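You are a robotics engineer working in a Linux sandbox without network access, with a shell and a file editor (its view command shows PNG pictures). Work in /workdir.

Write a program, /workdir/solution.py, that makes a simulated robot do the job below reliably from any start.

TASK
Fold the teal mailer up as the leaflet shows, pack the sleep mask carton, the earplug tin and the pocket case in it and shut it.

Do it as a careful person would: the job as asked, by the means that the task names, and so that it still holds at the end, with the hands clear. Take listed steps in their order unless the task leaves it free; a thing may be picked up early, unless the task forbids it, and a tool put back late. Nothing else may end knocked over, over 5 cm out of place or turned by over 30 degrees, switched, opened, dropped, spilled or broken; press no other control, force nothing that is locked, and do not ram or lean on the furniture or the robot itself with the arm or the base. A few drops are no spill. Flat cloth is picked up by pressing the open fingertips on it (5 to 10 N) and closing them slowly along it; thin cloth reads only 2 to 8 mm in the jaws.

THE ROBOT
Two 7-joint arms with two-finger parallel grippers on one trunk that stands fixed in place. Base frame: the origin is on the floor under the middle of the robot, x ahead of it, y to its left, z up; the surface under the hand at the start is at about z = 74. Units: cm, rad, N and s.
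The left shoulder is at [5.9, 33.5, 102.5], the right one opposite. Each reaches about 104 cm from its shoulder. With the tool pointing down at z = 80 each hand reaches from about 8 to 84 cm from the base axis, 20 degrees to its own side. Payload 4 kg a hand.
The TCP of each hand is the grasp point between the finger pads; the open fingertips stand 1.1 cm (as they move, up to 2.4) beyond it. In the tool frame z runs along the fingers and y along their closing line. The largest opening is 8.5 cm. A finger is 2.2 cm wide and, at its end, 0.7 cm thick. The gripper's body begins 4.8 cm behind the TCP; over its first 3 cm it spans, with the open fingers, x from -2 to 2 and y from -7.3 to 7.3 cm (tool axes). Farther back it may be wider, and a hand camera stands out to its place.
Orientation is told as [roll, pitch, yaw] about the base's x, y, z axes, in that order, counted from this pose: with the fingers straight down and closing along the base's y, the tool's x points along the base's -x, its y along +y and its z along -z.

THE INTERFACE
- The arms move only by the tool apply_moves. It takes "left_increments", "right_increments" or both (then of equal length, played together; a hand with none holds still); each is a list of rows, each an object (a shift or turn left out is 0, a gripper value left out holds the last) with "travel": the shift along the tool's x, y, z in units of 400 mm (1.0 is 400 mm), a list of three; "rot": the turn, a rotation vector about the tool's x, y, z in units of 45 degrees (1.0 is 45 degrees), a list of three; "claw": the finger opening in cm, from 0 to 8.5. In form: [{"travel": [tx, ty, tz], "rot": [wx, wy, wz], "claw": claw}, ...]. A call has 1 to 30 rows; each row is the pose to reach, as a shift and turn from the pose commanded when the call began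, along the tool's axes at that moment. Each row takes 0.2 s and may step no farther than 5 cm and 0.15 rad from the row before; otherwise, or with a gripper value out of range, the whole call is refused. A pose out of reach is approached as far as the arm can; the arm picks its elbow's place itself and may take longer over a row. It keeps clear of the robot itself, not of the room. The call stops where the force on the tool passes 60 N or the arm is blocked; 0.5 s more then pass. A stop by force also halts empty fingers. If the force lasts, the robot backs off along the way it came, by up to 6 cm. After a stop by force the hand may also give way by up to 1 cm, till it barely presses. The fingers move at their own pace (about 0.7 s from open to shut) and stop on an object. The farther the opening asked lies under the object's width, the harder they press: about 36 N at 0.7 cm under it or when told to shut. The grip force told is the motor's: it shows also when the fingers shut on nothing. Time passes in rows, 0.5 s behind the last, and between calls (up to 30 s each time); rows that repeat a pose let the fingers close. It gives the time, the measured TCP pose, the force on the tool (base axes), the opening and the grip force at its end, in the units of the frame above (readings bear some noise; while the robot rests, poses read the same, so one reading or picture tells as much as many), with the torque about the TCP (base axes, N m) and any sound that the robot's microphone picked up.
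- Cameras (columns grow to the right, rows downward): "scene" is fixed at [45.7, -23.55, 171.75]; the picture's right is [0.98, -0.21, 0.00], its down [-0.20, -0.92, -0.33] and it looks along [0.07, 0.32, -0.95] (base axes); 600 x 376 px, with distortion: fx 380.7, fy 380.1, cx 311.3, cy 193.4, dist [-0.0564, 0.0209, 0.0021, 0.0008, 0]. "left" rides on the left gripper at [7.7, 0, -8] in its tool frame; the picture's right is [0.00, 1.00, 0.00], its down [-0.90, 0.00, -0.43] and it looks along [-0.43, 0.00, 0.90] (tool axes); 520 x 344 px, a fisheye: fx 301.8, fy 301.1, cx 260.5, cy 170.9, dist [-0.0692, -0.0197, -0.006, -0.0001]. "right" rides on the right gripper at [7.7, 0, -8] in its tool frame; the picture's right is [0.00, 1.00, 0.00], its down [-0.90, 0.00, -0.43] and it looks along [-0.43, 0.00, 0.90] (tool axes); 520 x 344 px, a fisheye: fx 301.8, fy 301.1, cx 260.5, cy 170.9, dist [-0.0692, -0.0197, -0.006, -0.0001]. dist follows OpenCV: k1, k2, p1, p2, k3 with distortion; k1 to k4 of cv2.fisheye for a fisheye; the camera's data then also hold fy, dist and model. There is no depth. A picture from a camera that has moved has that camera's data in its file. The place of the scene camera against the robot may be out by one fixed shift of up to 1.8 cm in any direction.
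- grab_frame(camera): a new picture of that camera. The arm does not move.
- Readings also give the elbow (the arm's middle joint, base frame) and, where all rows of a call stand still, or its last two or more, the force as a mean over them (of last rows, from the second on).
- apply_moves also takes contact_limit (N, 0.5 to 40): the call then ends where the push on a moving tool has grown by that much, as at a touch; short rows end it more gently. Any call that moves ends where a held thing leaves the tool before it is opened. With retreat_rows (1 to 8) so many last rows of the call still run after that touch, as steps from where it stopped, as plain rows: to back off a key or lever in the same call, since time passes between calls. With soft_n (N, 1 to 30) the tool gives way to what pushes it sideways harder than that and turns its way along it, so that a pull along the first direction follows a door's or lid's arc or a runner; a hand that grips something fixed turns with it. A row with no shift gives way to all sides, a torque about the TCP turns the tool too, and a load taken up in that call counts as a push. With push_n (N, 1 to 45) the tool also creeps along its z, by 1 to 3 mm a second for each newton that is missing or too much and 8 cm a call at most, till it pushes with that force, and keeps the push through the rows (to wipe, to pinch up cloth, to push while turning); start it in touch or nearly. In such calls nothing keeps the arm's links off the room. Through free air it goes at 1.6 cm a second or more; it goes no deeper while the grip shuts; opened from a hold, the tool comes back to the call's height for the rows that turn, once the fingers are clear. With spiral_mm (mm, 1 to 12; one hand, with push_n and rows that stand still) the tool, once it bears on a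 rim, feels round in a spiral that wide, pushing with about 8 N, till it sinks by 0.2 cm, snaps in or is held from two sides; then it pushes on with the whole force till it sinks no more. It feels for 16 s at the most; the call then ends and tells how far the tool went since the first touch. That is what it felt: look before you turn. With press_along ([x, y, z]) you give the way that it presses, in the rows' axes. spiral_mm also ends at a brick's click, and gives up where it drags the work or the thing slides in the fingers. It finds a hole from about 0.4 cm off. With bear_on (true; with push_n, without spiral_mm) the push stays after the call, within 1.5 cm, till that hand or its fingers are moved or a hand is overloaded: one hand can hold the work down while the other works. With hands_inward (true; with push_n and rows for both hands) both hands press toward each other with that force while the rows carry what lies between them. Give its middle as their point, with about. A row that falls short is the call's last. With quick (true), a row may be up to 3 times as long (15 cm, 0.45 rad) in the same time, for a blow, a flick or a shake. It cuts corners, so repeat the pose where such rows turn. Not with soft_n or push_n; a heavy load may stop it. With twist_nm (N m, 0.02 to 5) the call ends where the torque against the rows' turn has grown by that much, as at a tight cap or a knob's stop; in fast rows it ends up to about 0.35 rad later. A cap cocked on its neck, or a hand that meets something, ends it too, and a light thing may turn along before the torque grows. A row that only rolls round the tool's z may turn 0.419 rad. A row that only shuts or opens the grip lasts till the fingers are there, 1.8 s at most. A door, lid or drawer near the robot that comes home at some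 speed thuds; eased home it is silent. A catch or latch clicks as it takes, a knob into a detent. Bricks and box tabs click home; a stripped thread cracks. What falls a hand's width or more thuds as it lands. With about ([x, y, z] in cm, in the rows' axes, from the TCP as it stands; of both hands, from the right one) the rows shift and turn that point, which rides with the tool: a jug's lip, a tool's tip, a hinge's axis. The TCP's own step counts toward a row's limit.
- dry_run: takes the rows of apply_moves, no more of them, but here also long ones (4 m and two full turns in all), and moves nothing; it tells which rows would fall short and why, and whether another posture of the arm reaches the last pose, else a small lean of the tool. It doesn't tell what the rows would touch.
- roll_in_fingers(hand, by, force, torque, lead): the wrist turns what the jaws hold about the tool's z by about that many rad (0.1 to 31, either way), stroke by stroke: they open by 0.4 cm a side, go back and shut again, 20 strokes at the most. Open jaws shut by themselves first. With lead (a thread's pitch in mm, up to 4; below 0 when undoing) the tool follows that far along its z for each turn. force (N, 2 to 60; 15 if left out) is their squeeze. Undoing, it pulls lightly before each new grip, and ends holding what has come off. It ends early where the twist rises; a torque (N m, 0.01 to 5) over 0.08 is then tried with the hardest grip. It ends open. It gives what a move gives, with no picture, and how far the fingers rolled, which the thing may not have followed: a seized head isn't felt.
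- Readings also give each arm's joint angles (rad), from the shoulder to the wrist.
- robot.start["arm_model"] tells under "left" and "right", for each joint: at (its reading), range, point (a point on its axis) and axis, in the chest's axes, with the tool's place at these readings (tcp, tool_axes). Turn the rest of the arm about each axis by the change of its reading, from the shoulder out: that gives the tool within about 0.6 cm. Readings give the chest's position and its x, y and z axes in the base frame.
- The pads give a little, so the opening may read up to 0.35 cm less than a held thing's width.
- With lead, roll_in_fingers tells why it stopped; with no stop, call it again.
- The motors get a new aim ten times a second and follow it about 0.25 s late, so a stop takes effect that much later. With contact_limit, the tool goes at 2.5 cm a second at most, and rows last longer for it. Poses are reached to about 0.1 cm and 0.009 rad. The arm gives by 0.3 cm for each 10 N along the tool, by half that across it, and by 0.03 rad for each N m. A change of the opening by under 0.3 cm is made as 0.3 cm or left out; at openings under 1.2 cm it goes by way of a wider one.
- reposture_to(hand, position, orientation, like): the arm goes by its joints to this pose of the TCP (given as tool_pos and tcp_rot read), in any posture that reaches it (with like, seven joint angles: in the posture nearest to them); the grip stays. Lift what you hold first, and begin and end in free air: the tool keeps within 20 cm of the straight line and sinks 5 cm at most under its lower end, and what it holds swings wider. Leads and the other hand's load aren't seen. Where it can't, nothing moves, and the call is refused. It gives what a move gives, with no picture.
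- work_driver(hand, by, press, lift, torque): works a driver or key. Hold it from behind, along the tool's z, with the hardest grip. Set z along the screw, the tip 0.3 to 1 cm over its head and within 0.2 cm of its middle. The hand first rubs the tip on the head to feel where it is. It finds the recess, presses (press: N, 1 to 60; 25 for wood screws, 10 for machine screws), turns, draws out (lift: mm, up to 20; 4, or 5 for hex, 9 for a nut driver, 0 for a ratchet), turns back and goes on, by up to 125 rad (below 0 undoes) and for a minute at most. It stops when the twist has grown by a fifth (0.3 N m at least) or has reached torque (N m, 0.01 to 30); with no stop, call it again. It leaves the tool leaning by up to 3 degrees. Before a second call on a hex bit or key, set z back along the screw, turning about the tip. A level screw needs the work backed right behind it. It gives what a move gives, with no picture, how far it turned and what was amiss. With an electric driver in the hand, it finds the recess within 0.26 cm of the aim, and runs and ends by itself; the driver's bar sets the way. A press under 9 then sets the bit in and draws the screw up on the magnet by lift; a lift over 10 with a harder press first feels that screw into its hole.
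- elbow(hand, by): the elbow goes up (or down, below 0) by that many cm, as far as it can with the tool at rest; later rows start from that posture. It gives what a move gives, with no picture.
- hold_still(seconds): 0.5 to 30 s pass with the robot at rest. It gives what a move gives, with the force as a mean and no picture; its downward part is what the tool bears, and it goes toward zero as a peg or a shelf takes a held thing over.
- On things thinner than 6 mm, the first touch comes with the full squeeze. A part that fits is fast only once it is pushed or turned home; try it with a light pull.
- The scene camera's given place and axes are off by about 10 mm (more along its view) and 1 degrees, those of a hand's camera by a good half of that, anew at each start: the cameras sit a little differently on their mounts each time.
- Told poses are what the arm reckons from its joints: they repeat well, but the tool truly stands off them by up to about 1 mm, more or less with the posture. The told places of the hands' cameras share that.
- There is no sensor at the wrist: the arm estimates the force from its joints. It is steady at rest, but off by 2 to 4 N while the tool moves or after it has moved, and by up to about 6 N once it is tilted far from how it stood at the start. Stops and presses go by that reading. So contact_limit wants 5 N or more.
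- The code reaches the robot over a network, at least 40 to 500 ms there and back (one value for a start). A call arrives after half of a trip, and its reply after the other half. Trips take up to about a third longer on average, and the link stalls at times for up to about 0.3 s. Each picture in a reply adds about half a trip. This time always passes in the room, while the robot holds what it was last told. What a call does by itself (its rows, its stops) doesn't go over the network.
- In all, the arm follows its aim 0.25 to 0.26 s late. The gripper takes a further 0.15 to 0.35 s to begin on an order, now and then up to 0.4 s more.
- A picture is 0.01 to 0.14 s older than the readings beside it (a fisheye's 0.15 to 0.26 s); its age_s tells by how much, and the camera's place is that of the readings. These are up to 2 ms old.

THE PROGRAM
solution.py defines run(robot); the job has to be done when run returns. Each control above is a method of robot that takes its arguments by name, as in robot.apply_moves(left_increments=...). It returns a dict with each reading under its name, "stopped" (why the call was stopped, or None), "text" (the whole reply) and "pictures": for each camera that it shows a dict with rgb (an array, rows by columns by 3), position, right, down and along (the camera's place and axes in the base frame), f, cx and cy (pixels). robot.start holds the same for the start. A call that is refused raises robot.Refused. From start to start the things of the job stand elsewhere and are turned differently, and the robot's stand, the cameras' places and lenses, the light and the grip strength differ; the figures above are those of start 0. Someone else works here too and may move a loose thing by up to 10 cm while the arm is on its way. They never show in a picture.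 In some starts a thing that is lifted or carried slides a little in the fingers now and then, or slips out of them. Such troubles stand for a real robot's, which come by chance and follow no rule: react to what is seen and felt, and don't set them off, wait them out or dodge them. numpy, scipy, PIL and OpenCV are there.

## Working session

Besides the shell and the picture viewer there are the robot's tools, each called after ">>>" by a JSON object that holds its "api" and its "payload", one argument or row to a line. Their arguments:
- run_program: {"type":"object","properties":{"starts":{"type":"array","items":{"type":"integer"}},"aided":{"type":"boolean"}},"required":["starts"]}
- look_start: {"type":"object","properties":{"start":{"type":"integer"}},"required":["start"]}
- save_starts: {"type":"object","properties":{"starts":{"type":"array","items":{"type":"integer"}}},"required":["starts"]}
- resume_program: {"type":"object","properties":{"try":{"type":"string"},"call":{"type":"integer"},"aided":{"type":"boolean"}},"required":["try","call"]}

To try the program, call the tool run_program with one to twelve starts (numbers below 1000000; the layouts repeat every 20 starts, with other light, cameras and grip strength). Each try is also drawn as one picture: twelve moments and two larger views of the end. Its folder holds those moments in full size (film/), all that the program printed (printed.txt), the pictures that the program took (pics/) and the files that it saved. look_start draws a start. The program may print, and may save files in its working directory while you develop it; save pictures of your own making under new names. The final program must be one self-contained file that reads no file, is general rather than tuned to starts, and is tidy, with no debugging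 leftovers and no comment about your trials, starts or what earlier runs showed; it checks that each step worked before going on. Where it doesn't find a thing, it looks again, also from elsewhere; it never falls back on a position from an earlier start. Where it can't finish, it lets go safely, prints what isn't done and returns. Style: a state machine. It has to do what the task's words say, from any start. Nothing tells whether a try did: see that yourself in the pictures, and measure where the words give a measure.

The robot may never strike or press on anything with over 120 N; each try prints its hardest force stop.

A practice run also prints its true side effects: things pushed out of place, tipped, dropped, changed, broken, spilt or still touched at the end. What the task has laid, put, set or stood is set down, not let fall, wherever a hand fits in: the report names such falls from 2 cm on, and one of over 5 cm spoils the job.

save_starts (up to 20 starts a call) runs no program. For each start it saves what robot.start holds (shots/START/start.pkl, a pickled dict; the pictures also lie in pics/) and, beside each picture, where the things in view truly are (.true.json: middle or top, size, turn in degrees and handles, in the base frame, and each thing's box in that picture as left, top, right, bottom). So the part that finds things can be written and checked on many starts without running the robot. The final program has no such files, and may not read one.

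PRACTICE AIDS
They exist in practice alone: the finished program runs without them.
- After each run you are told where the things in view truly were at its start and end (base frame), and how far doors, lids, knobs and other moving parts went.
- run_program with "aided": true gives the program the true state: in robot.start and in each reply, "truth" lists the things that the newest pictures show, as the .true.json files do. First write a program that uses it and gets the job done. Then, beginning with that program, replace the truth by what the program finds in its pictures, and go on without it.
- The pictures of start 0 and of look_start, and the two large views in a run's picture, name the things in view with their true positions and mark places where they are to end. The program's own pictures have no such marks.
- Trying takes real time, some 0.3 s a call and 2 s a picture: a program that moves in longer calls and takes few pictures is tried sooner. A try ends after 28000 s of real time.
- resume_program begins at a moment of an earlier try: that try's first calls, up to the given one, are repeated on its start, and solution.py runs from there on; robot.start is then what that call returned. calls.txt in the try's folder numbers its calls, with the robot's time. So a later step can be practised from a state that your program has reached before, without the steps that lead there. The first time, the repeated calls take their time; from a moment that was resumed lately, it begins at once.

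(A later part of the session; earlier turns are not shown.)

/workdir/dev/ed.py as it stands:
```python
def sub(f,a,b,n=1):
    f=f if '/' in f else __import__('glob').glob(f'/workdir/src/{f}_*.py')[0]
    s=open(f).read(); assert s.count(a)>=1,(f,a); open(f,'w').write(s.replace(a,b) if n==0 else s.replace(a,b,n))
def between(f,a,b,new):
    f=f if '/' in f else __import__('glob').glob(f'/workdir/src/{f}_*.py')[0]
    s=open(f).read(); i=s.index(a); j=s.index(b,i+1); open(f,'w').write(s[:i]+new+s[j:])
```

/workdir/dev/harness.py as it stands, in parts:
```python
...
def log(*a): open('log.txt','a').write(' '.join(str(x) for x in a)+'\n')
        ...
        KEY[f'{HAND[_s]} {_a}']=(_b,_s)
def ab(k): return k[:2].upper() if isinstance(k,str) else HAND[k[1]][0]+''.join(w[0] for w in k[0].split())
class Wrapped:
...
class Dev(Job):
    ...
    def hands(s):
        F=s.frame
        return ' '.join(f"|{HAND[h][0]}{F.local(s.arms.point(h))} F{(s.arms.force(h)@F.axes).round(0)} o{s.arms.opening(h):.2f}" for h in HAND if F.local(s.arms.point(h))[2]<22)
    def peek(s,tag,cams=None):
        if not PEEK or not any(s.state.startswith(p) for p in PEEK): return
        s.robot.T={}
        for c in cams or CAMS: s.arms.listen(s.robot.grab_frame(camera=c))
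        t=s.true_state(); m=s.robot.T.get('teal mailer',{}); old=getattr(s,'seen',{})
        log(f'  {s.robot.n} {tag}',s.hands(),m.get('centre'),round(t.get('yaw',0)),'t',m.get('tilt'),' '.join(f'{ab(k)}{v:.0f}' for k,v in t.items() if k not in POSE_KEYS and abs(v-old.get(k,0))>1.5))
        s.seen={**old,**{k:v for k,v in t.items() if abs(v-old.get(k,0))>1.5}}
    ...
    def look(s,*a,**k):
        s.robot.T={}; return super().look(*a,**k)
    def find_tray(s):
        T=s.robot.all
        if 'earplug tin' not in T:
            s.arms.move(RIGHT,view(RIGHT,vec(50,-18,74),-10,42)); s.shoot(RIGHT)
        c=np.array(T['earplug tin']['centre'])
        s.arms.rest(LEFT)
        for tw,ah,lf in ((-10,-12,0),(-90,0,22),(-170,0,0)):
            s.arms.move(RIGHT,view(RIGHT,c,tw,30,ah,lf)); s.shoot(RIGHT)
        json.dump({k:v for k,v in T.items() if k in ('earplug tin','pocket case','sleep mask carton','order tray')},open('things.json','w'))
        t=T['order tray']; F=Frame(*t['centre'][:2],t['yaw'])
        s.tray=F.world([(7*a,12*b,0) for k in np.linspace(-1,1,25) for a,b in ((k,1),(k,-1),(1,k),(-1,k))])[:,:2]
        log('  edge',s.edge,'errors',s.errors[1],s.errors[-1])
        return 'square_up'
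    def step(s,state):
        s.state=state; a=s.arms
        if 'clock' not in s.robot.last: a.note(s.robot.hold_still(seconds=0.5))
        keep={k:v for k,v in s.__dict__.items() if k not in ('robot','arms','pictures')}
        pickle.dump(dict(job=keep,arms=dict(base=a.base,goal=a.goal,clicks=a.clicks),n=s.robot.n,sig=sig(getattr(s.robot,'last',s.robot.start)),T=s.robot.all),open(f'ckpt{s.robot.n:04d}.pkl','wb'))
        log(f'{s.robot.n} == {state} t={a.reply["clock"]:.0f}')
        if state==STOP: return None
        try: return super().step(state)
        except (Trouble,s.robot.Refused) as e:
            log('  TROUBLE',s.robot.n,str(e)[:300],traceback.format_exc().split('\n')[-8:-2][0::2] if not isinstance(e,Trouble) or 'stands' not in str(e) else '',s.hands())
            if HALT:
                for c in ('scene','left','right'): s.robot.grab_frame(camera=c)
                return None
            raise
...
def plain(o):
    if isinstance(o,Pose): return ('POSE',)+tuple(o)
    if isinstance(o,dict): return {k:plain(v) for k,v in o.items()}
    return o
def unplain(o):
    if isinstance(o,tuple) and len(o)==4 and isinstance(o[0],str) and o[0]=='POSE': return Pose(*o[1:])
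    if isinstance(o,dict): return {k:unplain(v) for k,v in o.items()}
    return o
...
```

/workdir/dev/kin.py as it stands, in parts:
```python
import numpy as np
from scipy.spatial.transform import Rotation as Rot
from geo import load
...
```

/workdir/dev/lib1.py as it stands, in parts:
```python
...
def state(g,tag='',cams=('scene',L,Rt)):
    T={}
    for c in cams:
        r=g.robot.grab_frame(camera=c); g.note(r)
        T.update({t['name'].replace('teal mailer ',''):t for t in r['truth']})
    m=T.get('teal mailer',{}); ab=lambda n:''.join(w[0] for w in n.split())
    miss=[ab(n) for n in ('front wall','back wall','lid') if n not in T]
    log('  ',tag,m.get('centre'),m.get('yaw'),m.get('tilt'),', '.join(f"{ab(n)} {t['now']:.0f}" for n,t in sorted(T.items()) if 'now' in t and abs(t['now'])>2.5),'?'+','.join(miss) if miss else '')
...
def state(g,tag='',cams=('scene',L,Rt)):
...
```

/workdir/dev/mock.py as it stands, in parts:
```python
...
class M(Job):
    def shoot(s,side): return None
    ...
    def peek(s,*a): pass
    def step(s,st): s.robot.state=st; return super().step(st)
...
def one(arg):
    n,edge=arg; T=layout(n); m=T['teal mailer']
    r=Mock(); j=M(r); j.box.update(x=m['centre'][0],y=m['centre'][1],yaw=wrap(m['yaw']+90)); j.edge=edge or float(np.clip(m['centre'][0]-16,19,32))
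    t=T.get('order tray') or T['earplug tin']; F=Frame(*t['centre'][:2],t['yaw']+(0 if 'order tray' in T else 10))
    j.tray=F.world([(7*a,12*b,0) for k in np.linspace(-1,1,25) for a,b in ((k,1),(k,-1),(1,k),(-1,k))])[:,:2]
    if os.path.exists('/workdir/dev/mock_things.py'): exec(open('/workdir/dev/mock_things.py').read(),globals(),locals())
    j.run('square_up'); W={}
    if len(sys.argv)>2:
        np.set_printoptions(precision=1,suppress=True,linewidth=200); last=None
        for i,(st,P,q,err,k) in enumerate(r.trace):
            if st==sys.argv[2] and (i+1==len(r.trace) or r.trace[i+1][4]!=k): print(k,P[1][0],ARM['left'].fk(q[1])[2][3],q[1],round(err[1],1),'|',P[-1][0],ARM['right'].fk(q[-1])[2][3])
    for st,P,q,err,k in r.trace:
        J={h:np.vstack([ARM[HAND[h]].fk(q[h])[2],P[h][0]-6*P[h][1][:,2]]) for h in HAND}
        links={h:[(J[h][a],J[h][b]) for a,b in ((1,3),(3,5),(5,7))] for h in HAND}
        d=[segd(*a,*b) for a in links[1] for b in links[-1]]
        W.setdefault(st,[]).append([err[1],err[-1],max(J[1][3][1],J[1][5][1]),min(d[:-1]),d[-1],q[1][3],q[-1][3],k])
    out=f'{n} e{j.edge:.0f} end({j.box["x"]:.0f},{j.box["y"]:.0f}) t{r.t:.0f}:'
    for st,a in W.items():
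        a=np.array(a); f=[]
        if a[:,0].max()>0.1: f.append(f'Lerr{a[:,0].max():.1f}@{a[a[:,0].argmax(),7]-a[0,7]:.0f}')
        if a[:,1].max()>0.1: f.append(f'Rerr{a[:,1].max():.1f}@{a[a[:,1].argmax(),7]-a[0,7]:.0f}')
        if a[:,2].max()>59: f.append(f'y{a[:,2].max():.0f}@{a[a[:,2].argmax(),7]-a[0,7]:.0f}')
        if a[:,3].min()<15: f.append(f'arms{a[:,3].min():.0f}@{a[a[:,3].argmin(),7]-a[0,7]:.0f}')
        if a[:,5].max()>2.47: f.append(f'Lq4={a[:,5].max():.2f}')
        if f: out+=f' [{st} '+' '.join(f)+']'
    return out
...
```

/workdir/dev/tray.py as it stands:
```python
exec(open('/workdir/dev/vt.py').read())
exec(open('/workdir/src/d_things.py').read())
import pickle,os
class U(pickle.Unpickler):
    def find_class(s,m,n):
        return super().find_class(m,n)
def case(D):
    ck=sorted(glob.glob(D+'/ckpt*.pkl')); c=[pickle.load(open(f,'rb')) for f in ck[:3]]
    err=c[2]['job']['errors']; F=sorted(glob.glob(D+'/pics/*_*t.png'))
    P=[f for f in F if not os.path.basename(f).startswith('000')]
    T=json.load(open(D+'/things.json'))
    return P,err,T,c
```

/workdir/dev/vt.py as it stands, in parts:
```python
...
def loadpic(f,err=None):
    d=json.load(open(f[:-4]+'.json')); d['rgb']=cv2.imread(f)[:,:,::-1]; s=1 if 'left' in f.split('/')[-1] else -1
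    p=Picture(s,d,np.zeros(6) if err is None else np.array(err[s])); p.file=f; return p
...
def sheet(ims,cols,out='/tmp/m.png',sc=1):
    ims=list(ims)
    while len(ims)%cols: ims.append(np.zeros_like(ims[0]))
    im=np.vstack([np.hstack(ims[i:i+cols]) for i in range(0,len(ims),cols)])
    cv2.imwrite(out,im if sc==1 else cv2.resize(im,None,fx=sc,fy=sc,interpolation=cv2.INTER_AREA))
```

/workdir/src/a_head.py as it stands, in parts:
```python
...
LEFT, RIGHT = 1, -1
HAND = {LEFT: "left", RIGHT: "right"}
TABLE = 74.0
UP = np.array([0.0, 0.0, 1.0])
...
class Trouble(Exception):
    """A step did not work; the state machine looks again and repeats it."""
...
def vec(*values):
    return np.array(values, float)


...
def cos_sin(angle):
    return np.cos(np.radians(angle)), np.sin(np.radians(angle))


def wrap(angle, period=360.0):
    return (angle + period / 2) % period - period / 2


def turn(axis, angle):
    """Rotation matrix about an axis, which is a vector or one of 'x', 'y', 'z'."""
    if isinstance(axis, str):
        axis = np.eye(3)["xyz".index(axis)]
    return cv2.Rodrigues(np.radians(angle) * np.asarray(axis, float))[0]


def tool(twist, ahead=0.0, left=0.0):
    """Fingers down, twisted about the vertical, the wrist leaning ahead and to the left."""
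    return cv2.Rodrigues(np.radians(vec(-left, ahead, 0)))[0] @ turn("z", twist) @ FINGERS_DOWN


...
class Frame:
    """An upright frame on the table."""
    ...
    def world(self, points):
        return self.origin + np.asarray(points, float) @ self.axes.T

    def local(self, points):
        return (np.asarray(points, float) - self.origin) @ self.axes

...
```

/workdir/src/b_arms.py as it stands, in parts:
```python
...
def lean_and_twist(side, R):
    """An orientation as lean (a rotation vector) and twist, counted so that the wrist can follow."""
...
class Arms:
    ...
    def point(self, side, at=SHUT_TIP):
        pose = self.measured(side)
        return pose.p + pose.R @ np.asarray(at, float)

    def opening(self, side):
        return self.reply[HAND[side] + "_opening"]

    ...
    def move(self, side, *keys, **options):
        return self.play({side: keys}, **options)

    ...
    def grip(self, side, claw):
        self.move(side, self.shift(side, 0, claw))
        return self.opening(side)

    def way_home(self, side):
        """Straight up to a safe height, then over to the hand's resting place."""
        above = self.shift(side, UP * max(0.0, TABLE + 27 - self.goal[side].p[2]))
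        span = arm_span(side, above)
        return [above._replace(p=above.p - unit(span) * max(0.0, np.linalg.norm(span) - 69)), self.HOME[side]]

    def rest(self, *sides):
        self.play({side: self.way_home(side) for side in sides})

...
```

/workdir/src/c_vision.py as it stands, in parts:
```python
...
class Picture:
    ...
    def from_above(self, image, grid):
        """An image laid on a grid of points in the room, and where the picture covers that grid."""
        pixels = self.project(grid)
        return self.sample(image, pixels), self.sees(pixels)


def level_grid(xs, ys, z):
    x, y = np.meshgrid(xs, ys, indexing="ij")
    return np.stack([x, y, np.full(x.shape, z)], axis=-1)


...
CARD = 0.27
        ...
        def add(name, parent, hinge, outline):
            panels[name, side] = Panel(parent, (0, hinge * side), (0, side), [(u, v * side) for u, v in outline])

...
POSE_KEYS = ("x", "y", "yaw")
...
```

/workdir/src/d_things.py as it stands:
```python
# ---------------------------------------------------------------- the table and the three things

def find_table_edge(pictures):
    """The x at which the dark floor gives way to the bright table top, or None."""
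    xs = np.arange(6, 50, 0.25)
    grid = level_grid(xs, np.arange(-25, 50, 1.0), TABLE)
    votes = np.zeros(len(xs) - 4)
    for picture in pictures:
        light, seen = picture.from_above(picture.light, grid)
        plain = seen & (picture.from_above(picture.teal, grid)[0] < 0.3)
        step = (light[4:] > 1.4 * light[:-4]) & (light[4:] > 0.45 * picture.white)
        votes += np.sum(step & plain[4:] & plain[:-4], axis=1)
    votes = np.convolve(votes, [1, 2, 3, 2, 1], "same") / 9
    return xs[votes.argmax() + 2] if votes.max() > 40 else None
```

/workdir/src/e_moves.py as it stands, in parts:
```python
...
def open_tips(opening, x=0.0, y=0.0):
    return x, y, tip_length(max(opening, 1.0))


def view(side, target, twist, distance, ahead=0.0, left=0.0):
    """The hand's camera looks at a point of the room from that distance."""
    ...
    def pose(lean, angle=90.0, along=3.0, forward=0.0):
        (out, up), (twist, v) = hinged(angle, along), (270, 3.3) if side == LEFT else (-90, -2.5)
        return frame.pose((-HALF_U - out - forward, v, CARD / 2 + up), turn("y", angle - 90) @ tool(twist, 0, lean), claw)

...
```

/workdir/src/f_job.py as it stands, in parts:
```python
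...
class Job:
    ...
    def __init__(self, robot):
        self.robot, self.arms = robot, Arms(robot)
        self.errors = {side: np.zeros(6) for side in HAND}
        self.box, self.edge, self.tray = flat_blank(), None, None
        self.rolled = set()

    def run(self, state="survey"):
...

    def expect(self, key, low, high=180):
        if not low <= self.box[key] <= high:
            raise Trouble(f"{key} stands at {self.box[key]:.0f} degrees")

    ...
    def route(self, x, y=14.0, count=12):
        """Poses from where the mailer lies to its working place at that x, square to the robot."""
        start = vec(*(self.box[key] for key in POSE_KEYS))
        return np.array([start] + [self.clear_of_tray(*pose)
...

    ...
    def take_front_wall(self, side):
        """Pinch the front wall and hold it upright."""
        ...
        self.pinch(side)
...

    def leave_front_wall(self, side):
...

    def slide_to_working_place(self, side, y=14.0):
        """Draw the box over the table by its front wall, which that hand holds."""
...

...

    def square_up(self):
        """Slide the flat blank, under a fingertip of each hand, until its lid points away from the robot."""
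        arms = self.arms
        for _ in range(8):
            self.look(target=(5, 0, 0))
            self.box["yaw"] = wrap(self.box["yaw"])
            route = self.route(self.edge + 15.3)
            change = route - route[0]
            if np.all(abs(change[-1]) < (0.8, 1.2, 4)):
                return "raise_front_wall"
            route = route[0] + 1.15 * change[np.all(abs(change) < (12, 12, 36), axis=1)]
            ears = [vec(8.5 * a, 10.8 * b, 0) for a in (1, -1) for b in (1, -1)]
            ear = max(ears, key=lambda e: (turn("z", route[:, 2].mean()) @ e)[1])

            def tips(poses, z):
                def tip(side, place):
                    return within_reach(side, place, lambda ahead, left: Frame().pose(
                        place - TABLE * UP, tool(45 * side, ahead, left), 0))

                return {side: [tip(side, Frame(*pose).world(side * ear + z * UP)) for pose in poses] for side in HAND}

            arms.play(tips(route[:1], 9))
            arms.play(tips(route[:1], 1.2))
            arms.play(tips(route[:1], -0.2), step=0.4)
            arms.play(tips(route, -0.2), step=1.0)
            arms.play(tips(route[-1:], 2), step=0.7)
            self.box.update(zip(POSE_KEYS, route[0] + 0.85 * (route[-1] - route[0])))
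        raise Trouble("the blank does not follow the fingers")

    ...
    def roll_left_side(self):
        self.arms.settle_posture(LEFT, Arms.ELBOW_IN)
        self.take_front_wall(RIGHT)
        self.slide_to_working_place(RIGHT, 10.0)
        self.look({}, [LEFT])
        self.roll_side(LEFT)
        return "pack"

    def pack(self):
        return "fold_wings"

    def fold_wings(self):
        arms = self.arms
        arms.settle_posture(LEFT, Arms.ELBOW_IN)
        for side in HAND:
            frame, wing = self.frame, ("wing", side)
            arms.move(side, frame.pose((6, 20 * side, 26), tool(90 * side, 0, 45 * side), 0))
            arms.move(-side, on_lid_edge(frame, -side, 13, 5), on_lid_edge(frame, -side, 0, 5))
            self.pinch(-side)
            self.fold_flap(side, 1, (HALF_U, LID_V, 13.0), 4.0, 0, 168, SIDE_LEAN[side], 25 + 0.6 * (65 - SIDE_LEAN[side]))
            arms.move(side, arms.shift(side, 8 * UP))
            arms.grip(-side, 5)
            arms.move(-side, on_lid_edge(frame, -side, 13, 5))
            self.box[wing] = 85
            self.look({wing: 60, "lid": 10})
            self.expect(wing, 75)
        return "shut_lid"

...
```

```bash
cd /workdir; cat >> src/d_things.py <<'E'
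SIZES = {"carton": (9.5, 4.8), "tin": (4.8, 4.8), "case": (3.5, 3.5)}    # the tin's orange top, inside its rim
THICK = 1.8


def likeness(picture, name):
    """Per pixel, from 0 to 1, how much the colour is that of the navy carton, the orange tin or the purple case."""
    ground = (picture.light > 0.6 * picture.white) & (picture.teal < 0.1)
    rgb = cv2.GaussianBlur(picture.rgb, (0, 0), 1.0) / np.median(picture.rgb[ground], axis=0) + 0.02
    red, green, blue = rgb.transpose(2, 0, 1)

    def above(value, low, high):
        return np.clip((value - low) / (high - low), 0, 1)

    if name == "tin":
        return above(red / blue, 1.5, 2.8) * above(red, 0.6, 0.8)
    darker = 1 - green / cv2.morphologyEx(green, cv2.MORPH_CLOSE, np.ones((61, 61)))
    if name == "carton":
        colour = above(blue / np.maximum(red, green), 1.15, 1.45)
    else:
        colour = above(np.minimum(red, blue) / green, 1.01, 1.07) * above(blue / red, 1.5, 1.3) * above(darker, 0.1, 0.2)
    beside = cv2.dilate(cv2.blur(colour, (5, 5)), np.ones((17, 17)))
    return np.maximum(colour, beside * above(darker, 0.35, 0.65) * (1 - picture.teal))


def rim(name):
    """Points round a thing's outline and the outward direction at each."""
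    length, width = SIZES[name]
    if name == "tin":
        normals = np.array([[*cos_sin(angle), 0] for angle in range(0, 360, 10)])
        return normals * length / 2, normals
    normals = np.repeat([(1, 0, 0), (-1, 0, 0), (0, 1, 0), (0, -1, 0)], 9, axis=0)
    along = np.tile(np.linspace(-0.8, 0.8, 9), 4)[:, None] * normals[:, [1, 0, 2]]
    return (normals + along) * vec(length / 2, width / 2, 0), normals


def find_thing(pictures, name, near, within, top=THICK + 0.4):
    """A thing's (x, y, yaw, height of its top over the table) in a square round `near`, or None."""
    maps, (points, normals), cell = [likeness(p, name) for p in pictures], rim(name), 0.25
    grid = level_grid(*[np.arange(c - within - 6, c + within + 6, cell) for c in near[:2]], TABLE + top)
    views = [p.from_above(m, grid) for p, m in zip(pictures, maps)]
    plan = (sum(m * seen for m, seen in views) / np.maximum(sum(seen for _, seen in views), 1)).astype(np.float32)
    trials = []
    for yaw in range(0, {"carton": 180, "tin": 1, "case": 90}[name], 10):
        kernel = np.zeros((61, 61), np.float32)
        for offset in (-0.9, -0.5, 0.7, 1.1):
            cells = np.round((points + offset * normals) @ turn("z", yaw).T / cell).astype(int) + 30
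            np.add.at(kernel, (cells[:, 0], cells[:, 1]), -np.sign(offset))
        match = cv2.filter2D(plan, -1, kernel)[24:-24, 24:-24]
        trials.append((match.max(), *grid[24:-24, 24:-24].reshape(-1, 3)[match.argmax(), :2], yaw, top))

    def contrast(place):
        R = turn("z", place[2])
        outline, outward = vec(*place[:2], TABLE + place[3]) + points @ R.T, normals @ R.T
        steps = []
        for picture, image in zip(pictures, maps):
            faces_us = (np.sum((picture.position - outline) * outward, axis=1) > 0) & (name != "tin")
            offsets = vec(-0.5, -0.3, -0.1, 0.1, 0.3, 0.5)[:, None, None] * outward
            values, seen = picture.from_above(image, outline - THICK * UP * faces_us[:, None] + offsets)
            steps.append((values[:3].mean(axis=0) - values[3:].mean(axis=0))[seen.all(axis=0)])
        steps = np.concatenate(steps)
        return steps.sum() / max(len(steps), 0.7 * len(points)) - 0.02 * (place[3] - top) ** 2

    start = vec(*max(trials)[1:])
    best = minimize(lambda place: -contrast(place), start, method="Nelder-Mead", options=dict(
        initial_simplex=start + np.vstack([np.zeros(4), np.diag([0.4, 0.4, 5, 0.3])]), xatol=0.02, fatol=0.001))
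    return np.r_[best.x, -best.fun]


E
python3 - <<'E'
exec(open('/workdir/dev/ed.py').read())
sub('a','from scipy.spatial','from scipy.optimize import minimize\nfrom scipy.spatial')
E
cat > /tmp/a.py <<'E'
exec(open('/workdir/dev/tray.py').read())
NM={'carton':'sleep mask carton','tin':'earplug tin','case':'pocket case'}
ims=[]
for D in ['072_start0','072_start1','072_start2','072_start3','072_start4','072_start5','072_start8','072_start9','056_start6','056_start7']:
    P,err,T,c=case('runs/'+D); pics=[loadpic(f,err) for f in P]
    for tag,S,near,w in (('3v',pics[8:11],(48,-15),28),('1v',pics[9:10],(48,-15),28),('sv',pics[1:2],(48,-15),28)):
        out=f'{D[4:]} {tag}'; t0=time.time()
        for n in NM:
            r=find_thing(S,n,near,w); t=T[NM[n]]
            out+=f' | {n} {r[0]-t["centre"][0]:5.2f} {r[1]-t["centre"][1]:5.2f} {wrap(r[2]-t["yaw"],180 if n=="carton" else 90)*(n!="tin"):3.0f} z{r[3]-2.2:5.2f} c{r[4]:.2f}'
        print(out,f'{time.time()-t0:.1f}s')
    ims.append((np.dstack([likeness(pics[9],n) for n in ('carton','case','tin')])*255).astype('u1'))
sheet(ims,4,sc=0.7)
E
python3 /tmp/a.py
```

```text
start0 3v | carton -0.08 -0.01   0 z-0.30 c0.76 | tin -0.11 -0.05  -0 z-0.12 c0.82 | case  0.06 -0.15  -4 z-0.23 c0.56 0.3s
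start0 1v | carton -0.16 -0.12  -0 z-0.50 c0.94 | tin -0.13  0.00  -0 z-0.06 c0.94 | case  0.10 -1.83   4 z-2.51 c0.51 0.2s
start0 sv | carton  0.42 -0.02   0 z-0.85 c0.82 | tin  0.87 -0.23   0 z-1.24 c0.71 | case  1.14 -0.41   3 z-1.63 c0.51 0.1s
start1 3v | carton  0.03 -0.20  -1 z-0.19 c0.76 | tin  0.02 -0.10  -0 z-0.01 c0.82 | case -0.06 -0.11   0 z-0.45 c0.65 0.3s
start1 1v | carton  0.17 -0.55   0 z-0.55 c0.90 | tin  0.02 -0.17  -0 z-0.06 c0.93 | case -0.35 -0.62  -2 z-1.37 c0.54 0.2s
start1 sv | carton  0.12 -0.23   0 z-0.54 c0.80 | tin  0.35  0.11  -0 z-1.30 c0.33 | case -0.06 -0.11   0 z 0.06 c0.29 0.1s
start2 3v | carton -0.02 -0.10   0 z-0.30 c0.84 | tin -0.02 -0.14  -0 z-0.15 c0.84 | case  0.03 -0.01  -1 z-0.66 c0.68 0.3s
start2 1v | carton -0.29  0.89   1 z-0.53 c0.62 | tin -0.03 -0.05  -0 z 0.02 c0.94 | case  0.14  0.04  -5 z-0.50 c0.58 0.1s
start2 sv | carton  0.64 -0.14   1 z-1.00 c0.77 | tin  0.99  0.02   0 z-1.45 c0.62 | case -0.88 -0.41   3 z 0.12 c0.61 0.1s
start3 3v | carton -0.02 -0.07  -0 z-0.28 c0.83 | tin -0.03 -0.06   0 z-0.17 c0.74 | case -0.03  0.07   2 z-0.63 c0.74 0.3s
start3 1v | carton  0.14  0.83   1 z-0.68 c0.61 | tin -0.04 -0.34   0 z-0.52 c0.91 | case -0.01 -0.24   2 z-1.33 c0.77 0.2s
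start3 sv | carton  0.86 -0.22  -1 z-1.18 c0.75 | tin  0.89  0.08   0 z-1.08 c0.32 | case -0.06  0.10   3 z-0.67 c0.48 0.1s
start4 3v | carton -0.08  0.01  -1 z-0.16 c0.79 | tin -0.03  0.08  -0 z-0.07 c0.83 | case -0.01  0.05   1 z-0.60 c0.72 0.3s
start4 1v | carton -0.61  0.83  -1 z-0.57 c0.53 | tin -0.06  0.11  -0 z-0.04 c0.94 | case -0.28 -0.63   1 z-2.15 c0.75 0.1s
start4 sv | carton -0.14  1.03   1 z-1.05 c0.41 | tin  0.60 -0.02   0 z-1.08 c0.74 | case  0.60  0.10  -5 z-1.43 c0.59 0.1s
start5 3v | carton  0.08 -0.06  -0 z-0.26 c0.70 | tin  0.14 -0.02   0 z-0.17 c0.88 | case  0.03 -0.06   7 z-1.00 c0.51 0.2s
start5 1v | carton  0.06 -0.16   0 z-0.43 c0.95 | tin  0.12  0.07   0 z-0.02 c0.96 | case  0.18  0.90   8 z-0.14 c0.60 0.1s
start5 sv | carton  0.52 -0.05  -0 z-0.77 c0.83 | tin  0.37 -0.04   0 z-0.49 c0.81 | case -0.53  0.22  -6 z-0.31 c0.60 0.1s
start8 3v | carton  0.04 -0.08  -0 z-0.17 c0.79 | tin  0.01 -0.05  -0 z-0.08 c0.81 | case  0.06 -0.05   3 z-0.09 c0.54 0.2s
start8 1v | carton  0.21  0.39   1 z 0.30 c0.73 | tin -0.01 -0.14  -0 z-0.23 c0.93 | case -0.09  0.18  -0 z-0.59 c0.69 0.1s
start8 sv | carton  0.29 -0.12  -2 z-1.08 c0.68 | tin  0.67 -0.02  -0 z-1.32 c0.69 | case -0.09 -0.21   2 z-0.74 c0.56 0.1s
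start9 3v | carton  0.05 -0.09  -1 z-0.35 c0.76 | tin  0.04 -0.10   0 z-0.18 c0.83 | case -0.00 -0.05   0 z-0.00 c0.56 0.2s
start9 1v | carton  0.05 -0.12  -0 z-0.38 c0.94 | tin  0.05 -0.20   0 z-0.31 c0.93 | case  0.08  1.00   1 z 0.05 c0.63 0.1s
start9 sv | carton  0.40  0.13  -1 z-0.98 c0.79 | tin  0.79  0.10   0 z-1.60 c0.65 | case  0.01 -0.09  -4 z-0.83 c0.64 0.1s
start6 3v | carton  0.03 -0.11  -1 z-0.12 c0.67 | tin  0.02 -0.06  -0 z-0.03 c0.82 | case  0.00 -0.21  -2 z-0.09 c0.48 0.3s
start6 1v | carton  0.12 -0.35  -1 z-0.46 c0.94 | tin  0.01 -0.16  -0 z-0.15 c0.93 | case -0.61 -1.68  -2 z-2.46 c0.60 0.2s
start6 sv | carton  0.34  0.12  -1 z-0.73 c0.80 | tin  0.43  0.51   0 z-1.51 c0.39 | case  0.21 -0.09  -3 z-0.53 c0.36 0.1s
start7 3v | carton -0.05 -0.03  -0 z-0.23 c0.73 | tin -0.11 -0.11   0 z-0.13 c0.84 | case -0.04 -0.02   4 z 0.06 c0.55 0.3s
start7 1v | carton -0.08 -0.10  -0 z-0.37 c0.95 | tin -0.13 -0.02   0 z 0.01 c0.93 | case -0.03  1.27   2 z 0.25 c0.62 0.1s
start7 sv | carton  0.50  0.01  -0 z-0.89 c0.81 | tin  0.90 -0.16   0 z-1.38 c0.69 | case -1.12  0.19 -12 z 0.28 c0.57 0.1s
```

View /tmp/m.png

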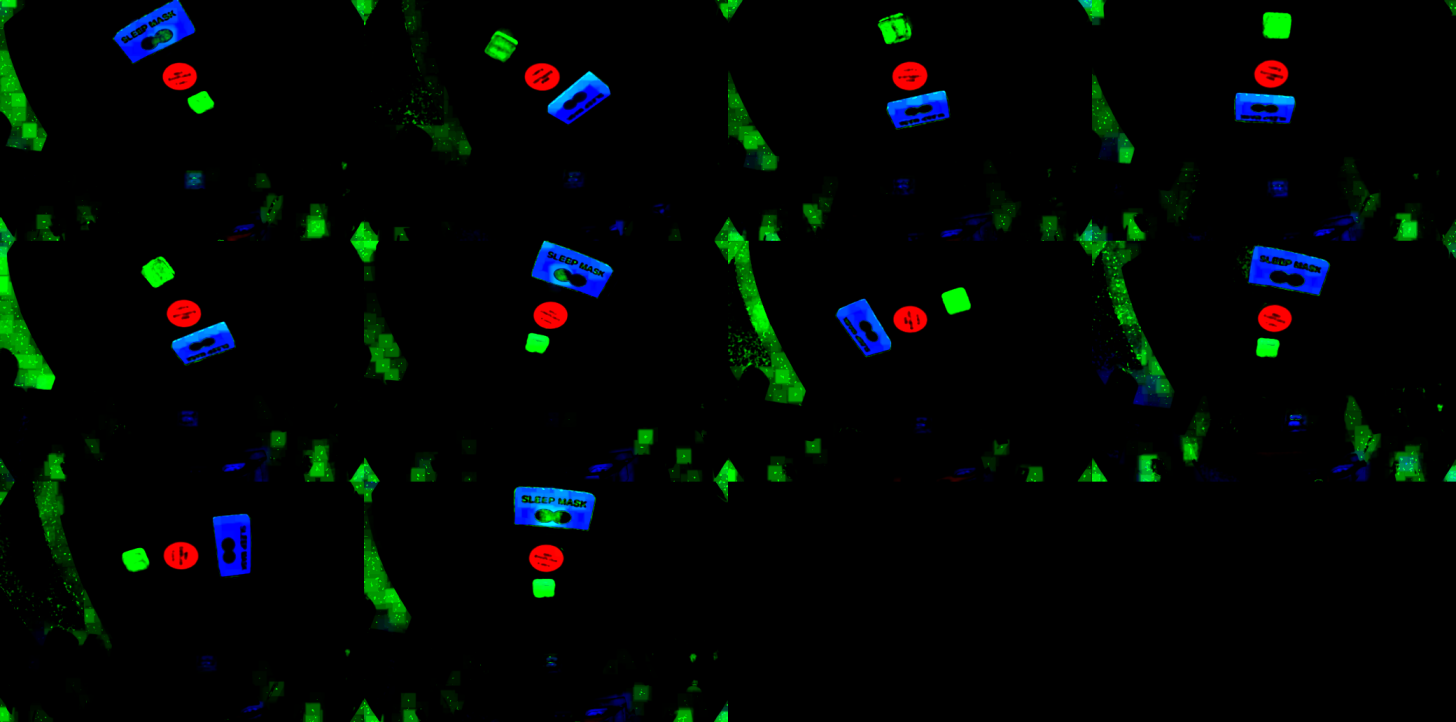

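```bash
cd /workdir; python3 - <<'E'
exec(open('/workdir/dev/ed.py').read())
between('d','SIZES = ','def likeness','''Thing = namedtuple("Thing", "length width grip symmetry upper lower")
Place = namedtuple("Place", "x y yaw top")

THICK, TRAY_FLOOR = 1.8, 0.4
THINGS = {                           # the outline that shows, and how far under the top its far and near edges lie
    "carton": Thing(9.5, 4.8, grip=4.8, symmetry=180, upper=0.1, lower=1.9),
    "tin": Thing(4.8, 4.8, grip=5.3, symmetry=15, upper=0.1, lower=0.1),
    "case": Thing(3.35, 3.35, grip=3.5, symmetry=90, upper=0.6, lower=1.7),
}


''')
sub('d','length, width = SIZES[name]','length, width = THINGS[name][:2]')
sub('d','''def find_thing(pictures, name, near, within, top=THICK + 0.4):
    """A thing's (x, y, yaw, height of its top over the table) in a square round `near`, or None."""
    maps, (points, normals), cell = [likeness(p, name) for p in pictures], rim(name), 0.25
    grid = level_grid(*[np.arange(c - within - 6, c + within + 6, cell) for c in near[:2]], TABLE + top)
''','''def find_thing(pictures, name, near, within, top=TRAY_FLOOR + THICK, least=0.38):
    """A thing's place in a square round `near`, or None. Several pictures also tell how high it lies."""
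    thing, maps, (points, normals), cell = THINGS[name], [likeness(p, name) for p in pictures], rim(name), 0.25
    grid = level_grid(*[np.arange(c - within - 6, c + within + 6, cell) for c in near[:2]], TABLE + top - thing.upper)
''')
sub('d','range(0, {"carton": 180, "tin": 1, "case": 90}[name], 10)','range(0, thing.symmetry, 10)')
sub('d','''(np.sum((picture.position - outline) * outward, axis=1) > 0) & (name != "tin")''','''np.sum((picture.position - outline) * outward, axis=1, keepdims=True) > 0''')
sub('d','''outline - THICK * UP * faces_us[:, None] + offsets)''','''outline - UP * np.where(faces_us, thing.lower, thing.upper) + offsets)''')
sub('d','- 0.02 * (place[3] - top) ** 2','- (0.02 if len(pictures) > 1 else 1) * (place[3] - top) ** 2')
sub('d','return np.r_[best.x, -best.fun]','''CONTRAST.append(-best.fun)
    return Place(*best.x) if -best.fun > least else None''')
open('/workdir/src/d_things.py','a').write('''CONTRAST = []


def tray_outline(places):
    """The tray lies across the carton, with the tin in its middle and the other two at its ends."""
    carton, tin, case = (vec(*places[name][:2]) for name in THINGS)
    axis = vec(*cos_sin(places["carton"].yaw + 90))
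    axis *= np.sign(axis @ (tin + case - 2 * carton))
    middle = np.median([carton + 7.4 * axis, tin, case - 7.1 * axis], axis=0)
    return Frame(*middle, places["carton"].yaw).world(
        [(7.3 * a, 12.3 * b, 0) for k in np.linspace(-1, 1, 25) for a, b in ((k, 1), (k, -1), (1, k), (-1, k))])[:, :2]


def grasp_frame(name, places):
    """Where to take a thing: a frame on it, u pointing away from the hand's camera, with room for both fingers."""
    thing, place = THINGS[name], places[name]
    others = [Frame(*p[:3]).world(rim(other)[0] * 1.05) for other, p in places.items() if other != name]
    fingers = [(u, side * (thing.grip / 2 + out), 0) for u in (-1.1, 0, 1.1) for out in (0.5, 1.4) for side in HAND]

    def merit(frame):
        room = [np.linalg.norm(frame.world(fingers)[:, None] - outline, axis=2).min() for outline in others]
        return min([1.2] + room) - 0.002 * abs(frame.yaw + 30)

    yaws = 12 - (12 - place.yaw) % thing.symmetry - np.arange(0, 180, thing.symmetry)
    return max((Frame(place.x, place.y, yaw) for yaw in yaws), key=merit)


''')
open('/workdir/src/e_moves.py','a').write('''def on_thing(frame, name, point, claw=None):
    """The right hand's jaws on a thing whose foot is at that point. The tin goes near the lid, so the hand leans off it."""
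    lean = 15 if name == "tin" else 3
    return frame.pose(np.add(point, (0, 0, 0.4 + 1.1 * cos_sin(lean)[1])), tool(0, -lean), claw,
                      open_tips(THINGS[name].grip))


''')
sub('f','''        self.rolled = set()
''','''        self.rolled, self.places = set(), {}
''')
sub('f','''    def expect(self, key''','''    def locate(self, names, near, within=18):
        """Photograph a spot on the table from three sides and note where the named things lie round it."""
        arms, pictures = self.arms, []
        arms.move(RIGHT, arms.way_home(RIGHT)[0])
        for twist, ahead, left in ((-170, 0, 0), (-90, 0, 20), (-10, -12, 0)):
            arms.move(RIGHT, view(RIGHT, vec(*near[:2], TABLE + 2), twist, 35, ahead, left))
            pictures.append(self.shoot(RIGHT))
        found = {name: find_thing(pictures, name, near, within) for name in names}
        self.places.update({name: place for name, place in found.items() if place})
        return {name for name in names if found[name]}

    def search(self, name, names):
        """Look for a thing where it was last seen, then all over the right half of the table."""
        spots = [self.places[name]] if name in self.places else []
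        for spot in spots + [(self.edge + x, y) for y in (-18, 0, -34) for x in (24, 10, 38)]:
            if name in self.locate(names, spot):
                return
        raise Trouble(f"the {name} is not in sight")

    def expect(self, key''')
sub('f','''    def square_up(self):''','''    def find_tray(self):
        """Find the three things and from them the tray, which the mailer has to keep off."""
        self.arms.rest(LEFT)
        self.search("tin", THINGS)
        self.locate(THINGS, self.places["tin"])
        for name in THINGS.keys() - self.places.keys():
            self.search(name, THINGS)
        self.tray = tray_outline(self.places)
        return "square_up"

    def square_up(self):''')
between('f','    def pack(self):','    def fold_wings','''    def move_box(self, y):
        if abs(self.route(max(45.0, self.edge + 15), y)[-1, 1] - self.box["y"]) > 2:
            self.take_front_wall(RIGHT)
            self.slide_to_working_place(RIGHT, y)
            self.leave_front_wall(RIGHT)
            self.box["front"] = 89
            self.look()

    def pick(self, name):
        """Hover over the thing until a picture shows it right between the jaws, then take it."""
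        arms, width = self.arms, THINGS[name].grip
        frame = grasp_frame(name, self.places)
        arms.move(RIGHT, on_thing(frame, name, (0, 0, 24), 8.5))
        for _ in range(5):
            old = self.places[name]
            arms.move(RIGHT, on_thing(frame, name, (0, 0, 10)))
            new = find_thing([self.shoot(RIGHT)], name, old, 6, old.top)
            if new is None:
                raise Trouble(f"the {name} is no longer there")
            self.places[name] = new
            frame = grasp_frame(name, self.places)
            if np.hypot(new.x - old.x, new.y - old.y) < 0.6 and abs(wrap(frame.yaw - lean_and_twist(RIGHT, arms.goal[RIGHT].R)[3] * 180 / np.pi)) < 25:
                break
        foot = max(TRAY_FLOOR, new.top - THICK - 0.2)
        arms.move(RIGHT, on_thing(frame, name, (0, 0, 7), width + 1.1), on_thing(frame, name, (0, 0, foot + 2.3)))
        if arms.move(RIGHT, on_thing(frame, name, (0, 0, foot)), step=0.5, contact_limit=9):
            raise Trouble(f"a finger is in the way of the {name}")
        arms.grip(RIGHT, width - 0.8)
        self.check_held(name)
        return frame

    def check_held(self, name):
        if abs(self.arms.opening(RIGHT) - THINGS[name].grip + 0.1) > 0.4:
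            raise Trouble(f"the {name} is not in the jaws")

    def pack(self, name, u, foot):
        """Carry a thing round the upright lid and set it down on the box's middle line, at that u and height."""
        arms = self.arms
        arms.rest(LEFT)
        self.search(name, list(self.places))
        self.move_box(float(np.clip(self.places[name].y + 23, self.box["y"], 26)))
        start, frame = self.pick(name), self.frame
        self.peek("picked")
        entry = u if name != "carton" else 0.0
        arms.move(RIGHT, on_thing(start, name, (0, 0, 3)), step=1, carrying=True)
        self.check_held(name)
        arms.move(RIGHT, on_thing(start, name, (0, 0, 8.5)), on_thing(frame, name, (-1.5, -22, 8.5)),
                  on_thing(frame, name, (-1.5, -10, 8.5)), on_thing(frame, name, (entry, 0, 8.5)), step=3, carrying=True)
        self.check_held(name)
        self.peek("over")
        arms.move(RIGHT, on_thing(frame, name, (entry, 0, foot + 0.8)), on_thing(frame, name, (u, 0, foot + 0.5)),
                  on_thing(frame, name, (u, 0, foot - 0.15)), step=0.5, contact_limit=9)
        self.peek("down")
        arms.grip(RIGHT, THINGS[name].grip + 0.9)
        arms.move(RIGHT, on_thing(frame, name, (u, 0, foot + 3)), on_thing(frame, name, (-1, 0, 12)), step=1.5)
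        arms.grip(RIGHT, 8.5)
        inside = find_thing([self.shoot(RIGHT)], name, frame.world((u, 0, 0)), 4, foot + THICK, 0.2)
        self.note_inside(name, inside)
        arms.move(RIGHT, on_thing(frame, name, (-3, -8, 26)))
        del self.places[name]

    def pack_carton(self):
        self.pack("carton", 0.5, CARD)
        return "pack_tin"

    def pack_tin(self):
        self.pack("tin", 2.4, CARD + THICK)
        return "pack_case"

    def pack_case(self):
        self.pack("case", -2.3, CARD + THICK)
        self.move_box(10.0)
        return "fold_wings"

''')
sub('f','return "pack"\n','return "pack_carton"\n')
H='/workdir/dev/harness.py'
between(H,'    def find_tray(s):','    def step(s,state):','''    def item_err(s,name,p):
        t=s.robot.T.get(NM[name])
        if p is None or t is None: return f'{name} {p is not None}/{t is not None}'
        return f'{name}({p.x:.1f},{p.y:.1f}) e{np.array([p.x-t["centre"][0],p.y-t["centre"][1],wrap(p.yaw-t["yaw"],THINGS[name].symmetry),p.top+TABLE-t["foot_top_z"][1]])}'
    def locate(s,names,near,*a,**k):
        s.robot.T={}; CONTRAST.clear(); r=super().locate(names,near,*a,**k)
        log(f'  {s.robot.n} locate',*[s.item_err(n,s.places[n] if n in r else None) for n in names],np.round(CONTRAST,2)*100); return r
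    def note_inside(s,name,p):
        log(f'  {s.robot.n} inside',s.item_err(name,p),round(CONTRAST[-1],2),s.items())
    def items(s):
        return ' '.join(f'{n}{s.frame.local(t["centre"])}t{t["tilt"]}' for n in NM if (t:=s.robot.T.get(NM[n])))
    def check_held(s,name):
        log(f'  {s.robot.n} held',s.hands(),round(CONTRAST[-1],2)); super().check_held(name)
''')
sub(H,"def ab(k)","NM={'carton':'sleep mask carton','tin':'earplug tin','case':'pocket case'}\ndef ab(k)")
sub(H,"""    if isinstance(o,Pose): return ('POSE',)+tuple(o)
""","""    if isinstance(o,Pose): return ('POSE',)+tuple(o)
    if isinstance(o,Place): return ('PLACE',)+tuple(o)
""")
sub(H,"""    if isinstance(o,dict): return {k:unplain(v)""","""    if isinstance(o,tuple) and len(o)==5 and isinstance(o[0],str) and o[0]=='PLACE': return Place(*o[1:])
    if isinstance(o,dict): return {k:unplain(v)""")
sub(H,"if k not in POSE_KEYS and abs(v-old.get(k,0))>1.5))","if k not in POSE_KEYS and abs(v-old.get(k,0))>1.5),s.items() if s.state.startswith('pack') else '')")
open('/workdir/dev/mock_things.py','w').write('''
NM={'carton':'sleep mask carton','tin':'earplug tin','case':'pocket case'}
j.places={k:Place(*T[v]['centre'][:2],T[v]['yaw'],2.2) for k,v in NM.items() if v in T}
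if len(j.places)<3: print(n,'missing',j.places.keys())
for k in NM: j.places.setdefault(k,Place(*t['centre'][:2],0,2.2))
globals()['find_thing']=(lambda j: lambda pics,name,*a,**k: j.places[name])(j)
j.check_held=lambda *a:None; j.note_inside=lambda *a:None
''')
E
cat > /tmp/a.py <<'E'
exec(open('/workdir/dev/tray.py').read())
NM={'carton':'sleep mask carton','tin':'earplug tin','case':'pocket case'}
for D in ['072_start0','072_start1','072_start2','072_start3','072_start4','072_start5','072_start8','072_start9','056_start6','056_start7']:
    P,err,T,c=case('runs/'+D); pics=[loadpic(f,err) for f in P]
    for tag,S,near,w in (('3v',pics[8:11],(48,-15),28),('1v',pics[8:9],(48,-15),28)):
        out=f'{D[4:]} {tag}'; t0=time.time(); pl={}
        for n in NM:
            r=pl[n]=find_thing(S,n,near,w,least=0); t=T[NM[n]]
            out+=f' | {n} {r[0]-t["centre"][0]:5.2f} {r[1]-t["centre"][1]:5.2f} {wrap(r[2]-t["yaw"],180 if n=="carton" else 90)*(n!="tin"):3.0f} z{r[3]-2.2:5.2f} c{CONTRAST[-1]:.2f}'
        o=tray_outline(pl); t=T['order tray']; L=abs(Frame(*t['centre'][:2],t['yaw']).local(np.c_[o,np.zeros(len(o))])[:,:2])
        print(out,f'tray {np.min(np.max(L-(7,12),axis=1)):.1f}')
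E
python3 /tmp/a.py; python3 dev/mock.py
```

```text
start0 3v | carton -0.08 -0.01   0 z-0.20 c0.76 | tin -0.11 -0.08  -0 z-0.06 c0.82 | case -0.03 -0.11   0 z-0.24 c0.81 tray -0.3
start0 1v | carton -0.13 -0.06  -0 z-0.02 c0.58 | tin  0.06 -0.09  -0 z-0.07 c0.77 | case -0.09  0.00  -1 z-0.00 c0.82 tray -0.3
start1 3v | carton  0.03 -0.20  -1 z-0.10 c0.76 | tin  0.02 -0.09  -0 z 0.10 c0.82 | case -0.04 -0.05   0 z 0.02 c0.73 tray -0.2
start1 1v | carton  0.03 -0.27  -0 z-0.02 c0.85 | tin  0.19 -0.17  -0 z-0.07 c0.72 | case -0.07 -0.20   0 z 0.04 c0.78 tray -0.4
start2 3v | carton -0.29  0.55  13 z-0.12 c0.38 | tin -0.03 -0.14   0 z-0.03 c0.84 | case -0.01 -0.01   1 z-0.12 c0.77 tray -2.0
start2 1v | carton -0.10 -0.06   0 z-0.07 c0.86 | tin -0.02 -0.09   0 z-0.06 c0.82 | case -0.08 -0.07  -0 z 0.03 c0.86 tray -0.4
start3 3v | carton -0.01 -0.07  -0 z-0.18 c0.83 | tin -0.03 -0.06   0 z-0.08 c0.74 | case -0.01  0.05  -0 z-0.03 c0.90 tray -0.3
start3 1v | carton -0.06 -0.04  -0 z-0.07 c0.85 | tin  0.15  0.04   0 z-0.05 c0.58 | case -0.01  0.04  -1 z 0.01 c0.90 tray -0.4
start4 3v | carton -0.71  1.25   0 z-0.12 c0.46 | tin -0.04  0.07  -0 z 0.00 c0.83 | case -0.04  0.10  -0 z-0.12 c0.85 tray -0.5
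start4 1v | carton  0.01 -0.10  -0 z-0.07 c0.84 | tin  0.14  0.02  -0 z-0.05 c0.83 | case -0.01 -0.03  -1 z 0.02 c0.85 tray -0.3
start5 3v | carton  0.08 -0.06  -0 z-0.16 c0.70 | tin  0.12 -0.03  -0 z-0.09 c0.88 | case  0.08 -0.02   0 z-0.29 c0.63 tray -0.3
start5 1v | carton  0.05 -0.06  -0 z-0.08 c0.92 | tin  0.19  0.00   0 z-0.07 c0.87 | case -0.12  0.10   2 z 0.01 c0.67 tray -0.3
start8 3v | carton  0.04 -0.10  -0 z-0.07 c0.79 | tin  0.03 -0.03   0 z 0.03 c0.81 | case  0.03  0.01   0 z-0.08 c0.70 tray -0.4
start8 1v | carton  0.07 -0.24   1 z 0.02 c0.76 | tin  0.25 -0.12   0 z-0.06 c0.80 | case  0.06 -0.02   2 z 0.01 c0.81 tray -0.5
start9 3v | carton  0.05 -0.08  -1 z-0.25 c0.76 | tin  0.03 -0.11   0 z-0.11 c0.83 | case  0.02 -0.06  -0 z-0.20 c0.75 tray -0.3
start9 1v | carton -0.02 -0.12  -0 z-0.10 c0.86 | tin  0.04 -0.12   0 z-0.07 c0.75 | case -0.10 -0.03  -1 z-0.00 c0.75 tray -0.5
start6 3v | carton  0.03 -0.11  -1 z-0.04 c0.67 | tin  0.02 -0.07   0 z 0.06 c0.82 | case  0.00 -0.13  -2 z-0.15 c0.64 tray -0.3
start6 1v | carton  0.20 -0.09  -1 z-0.09 c0.86 | tin  0.22 -0.08   0 z-0.07 c0.74 | case  0.09 -0.08  -3 z 0.01 c0.56 tray -0.2
start7 3v | carton -0.06 -0.03  -0 z-0.13 c0.73 | tin -0.13 -0.12   0 z-0.02 c0.84 | case -0.08 -0.00   1 z-0.04 c0.73 tray -0.4
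start7 1v | carton  0.01 -0.02  -0 z-0.10 c0.89 | tin  0.03 -0.00   0 z-0.07 c0.82 | case -0.11  0.01   1 z 0.01 c0.89 tray -0.4
0 e32 end(47,10) t565: [roll_left_side y59@6]
1 e22 end(45,10) t577: [square_up y59@0] [raise_front_wall arms12@6] [roll_left_side y59@8]
2 e22 end(45,10) t594: [roll_left_side y59@8]
3 e32 end(47,10) t585: [roll_left_side y59@6]
4 e22 end(45,10) t568: [roll_left_side y59@8]
5 e27 end(45,10) t586: [raise_front_wall arms13@6] [roll_left_side y59@8]
6 e19 end(45,13) t588: [square_up y62@0] [raise_front_wall arms11@6] [fold_left_ears y65@8] [roll_left_side y62@6]
7 e27 end(45,10) t570: [raise_front_wall arms13@6] [roll_left_side y59@8]
8 e22 end(45,10) t563: [roll_left_side y59@8]
9 e27 end(45,10) t584: [raise_front_wall arms9@3] [fold_left_ears y61@8] [roll_left_side y59@8]
10 e32 end(47,15) t605: [square_up y59@6] [raise_front_wall y59@13 arms8@10] [raise_back_wall y59@0] [fold_left_ears y66@8] [fold_right_ears y59@0] [roll_right_side y59@29] [roll_left_side y64@6] [shut_lid y60@2]
11 e32 end(47,10) t556: [raise_front_wall arms15@6] [roll_left_side y59@6]
12 e24 end(45,10) t587: [raise_front_wall arms12@6] [roll_left_side y59@8]
13 e28 end(45,10) t599: [square_up y64@0] [raise_front_wall arms11@6] [roll_left_side y59@8]
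14 e32 end(47,10) t576: [raise_front_wall arms15@6] [roll_left_side y59@6]
15 e23 end(45,10) t587: [roll_left_side y59@8]
16 e24 end(45,10) t575: [raise_front_wall arms14@6] [roll_left_side y59@8]
17 e28 end(45,10) t599: [raise_front_wall arms11@6] [roll_left_side y59@8]
18 e21 end(45,10) t562: [roll_left_side y59@8]
19 e26 end(45,10) t560: [raise_front_wall arms13@6] [roll_left_side y59@8]
```

```bash
cd /workdir; python3 - <<'E'
exec(open('/workdir/dev/ed.py').read())
sub('d','def contrast(place):','def contrast(place, band):')
sub('d','offsets = vec(-0.5, -0.3, -0.1, 0.1, 0.3, 0.5)[:, None, None] * outward','offsets = band * vec(-1, -0.6, -0.2, 0.2, 0.6, 1)[:, None, None] * outward')
between('d','    start = vec(*max(trials)','CONTRAST = []','''    place = vec(*max(trials)[1:])
    for band in (1.4, 0.5):
        simplex = place + band * np.vstack([np.zeros(4), np.diag([0.8, 0.8, 10, 0.4])])
        place = minimize(lambda p: -contrast(p, band), place, method="Nelder-Mead",
                         options=dict(initial_simplex=simplex, xatol=0.02, fatol=0.001)).x
    CONTRAST.append(contrast(place, 0.5))
    return Place(*place) if contrast(place, 0.5) > least else None


''')
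E
python3 /tmp/a.py | grep 3v; dev/mk "PEEK=['roll','pack','fold_w','shut']; CAMS=('left','right')"
```

```text
start0 3v | carton -0.08 -0.00   0 z-0.19 c0.76 | tin -0.11 -0.08   0 z-0.07 c0.82 | case -0.03 -0.10   0 z-0.23 c0.81 tray -0.3
start1 3v | carton  0.03 -0.21  -1 z-0.09 c0.76 | tin  0.02 -0.08  -0 z 0.12 c0.82 | case -0.04 -0.05   0 z 0.02 c0.73 tray -0.2
start2 3v | carton -0.02 -0.10   0 z-0.18 c0.84 | tin -0.02 -0.14   0 z-0.05 c0.84 | case -0.01 -0.00   1 z-0.12 c0.77 tray -0.3
start3 3v | carton -0.01 -0.07  -0 z-0.18 c0.83 | tin -0.02 -0.06   0 z-0.07 c0.74 | case -0.01  0.05  -0 z-0.02 c0.90 tray -0.3
start4 3v | carton -0.08  0.01  -1 z-0.06 c0.79 | tin -0.03  0.08  -0 z 0.03 c0.83 | case -0.04  0.10  -0 z-0.10 c0.85 tray -0.4
start5 3v | carton  0.08 -0.06  -0 z-0.17 c0.70 | tin  0.13 -0.03  -0 z-0.09 c0.88 | case  0.07 -0.02   0 z-0.28 c0.63 tray -0.3
start8 3v | carton  0.04 -0.11   0 z-0.09 c0.79 | tin  0.03 -0.05   0 z 0.00 c0.81 | case  0.03  0.01   0 z-0.06 c0.70 tray -0.4
start9 3v | carton  0.04 -0.08  -1 z-0.24 c0.76 | tin  0.04 -0.10   0 z-0.09 c0.83 | case  0.03 -0.06  -0 z-0.20 c0.75 tray -0.3
start6 3v | carton  0.03 -0.12  -1 z-0.04 c0.67 | tin  0.02 -0.06   0 z 0.05 c0.82 | case -0.00 -0.13  -2 z-0.16 c0.64 tray -0.3
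start7 3v | carton -0.06 -0.03  -0 z-0.13 c0.73 | tin -0.11 -0.11   0 z-0.03 c0.84 | case -0.08  0.00   1 z-0.04 c0.73 tray -0.4
```

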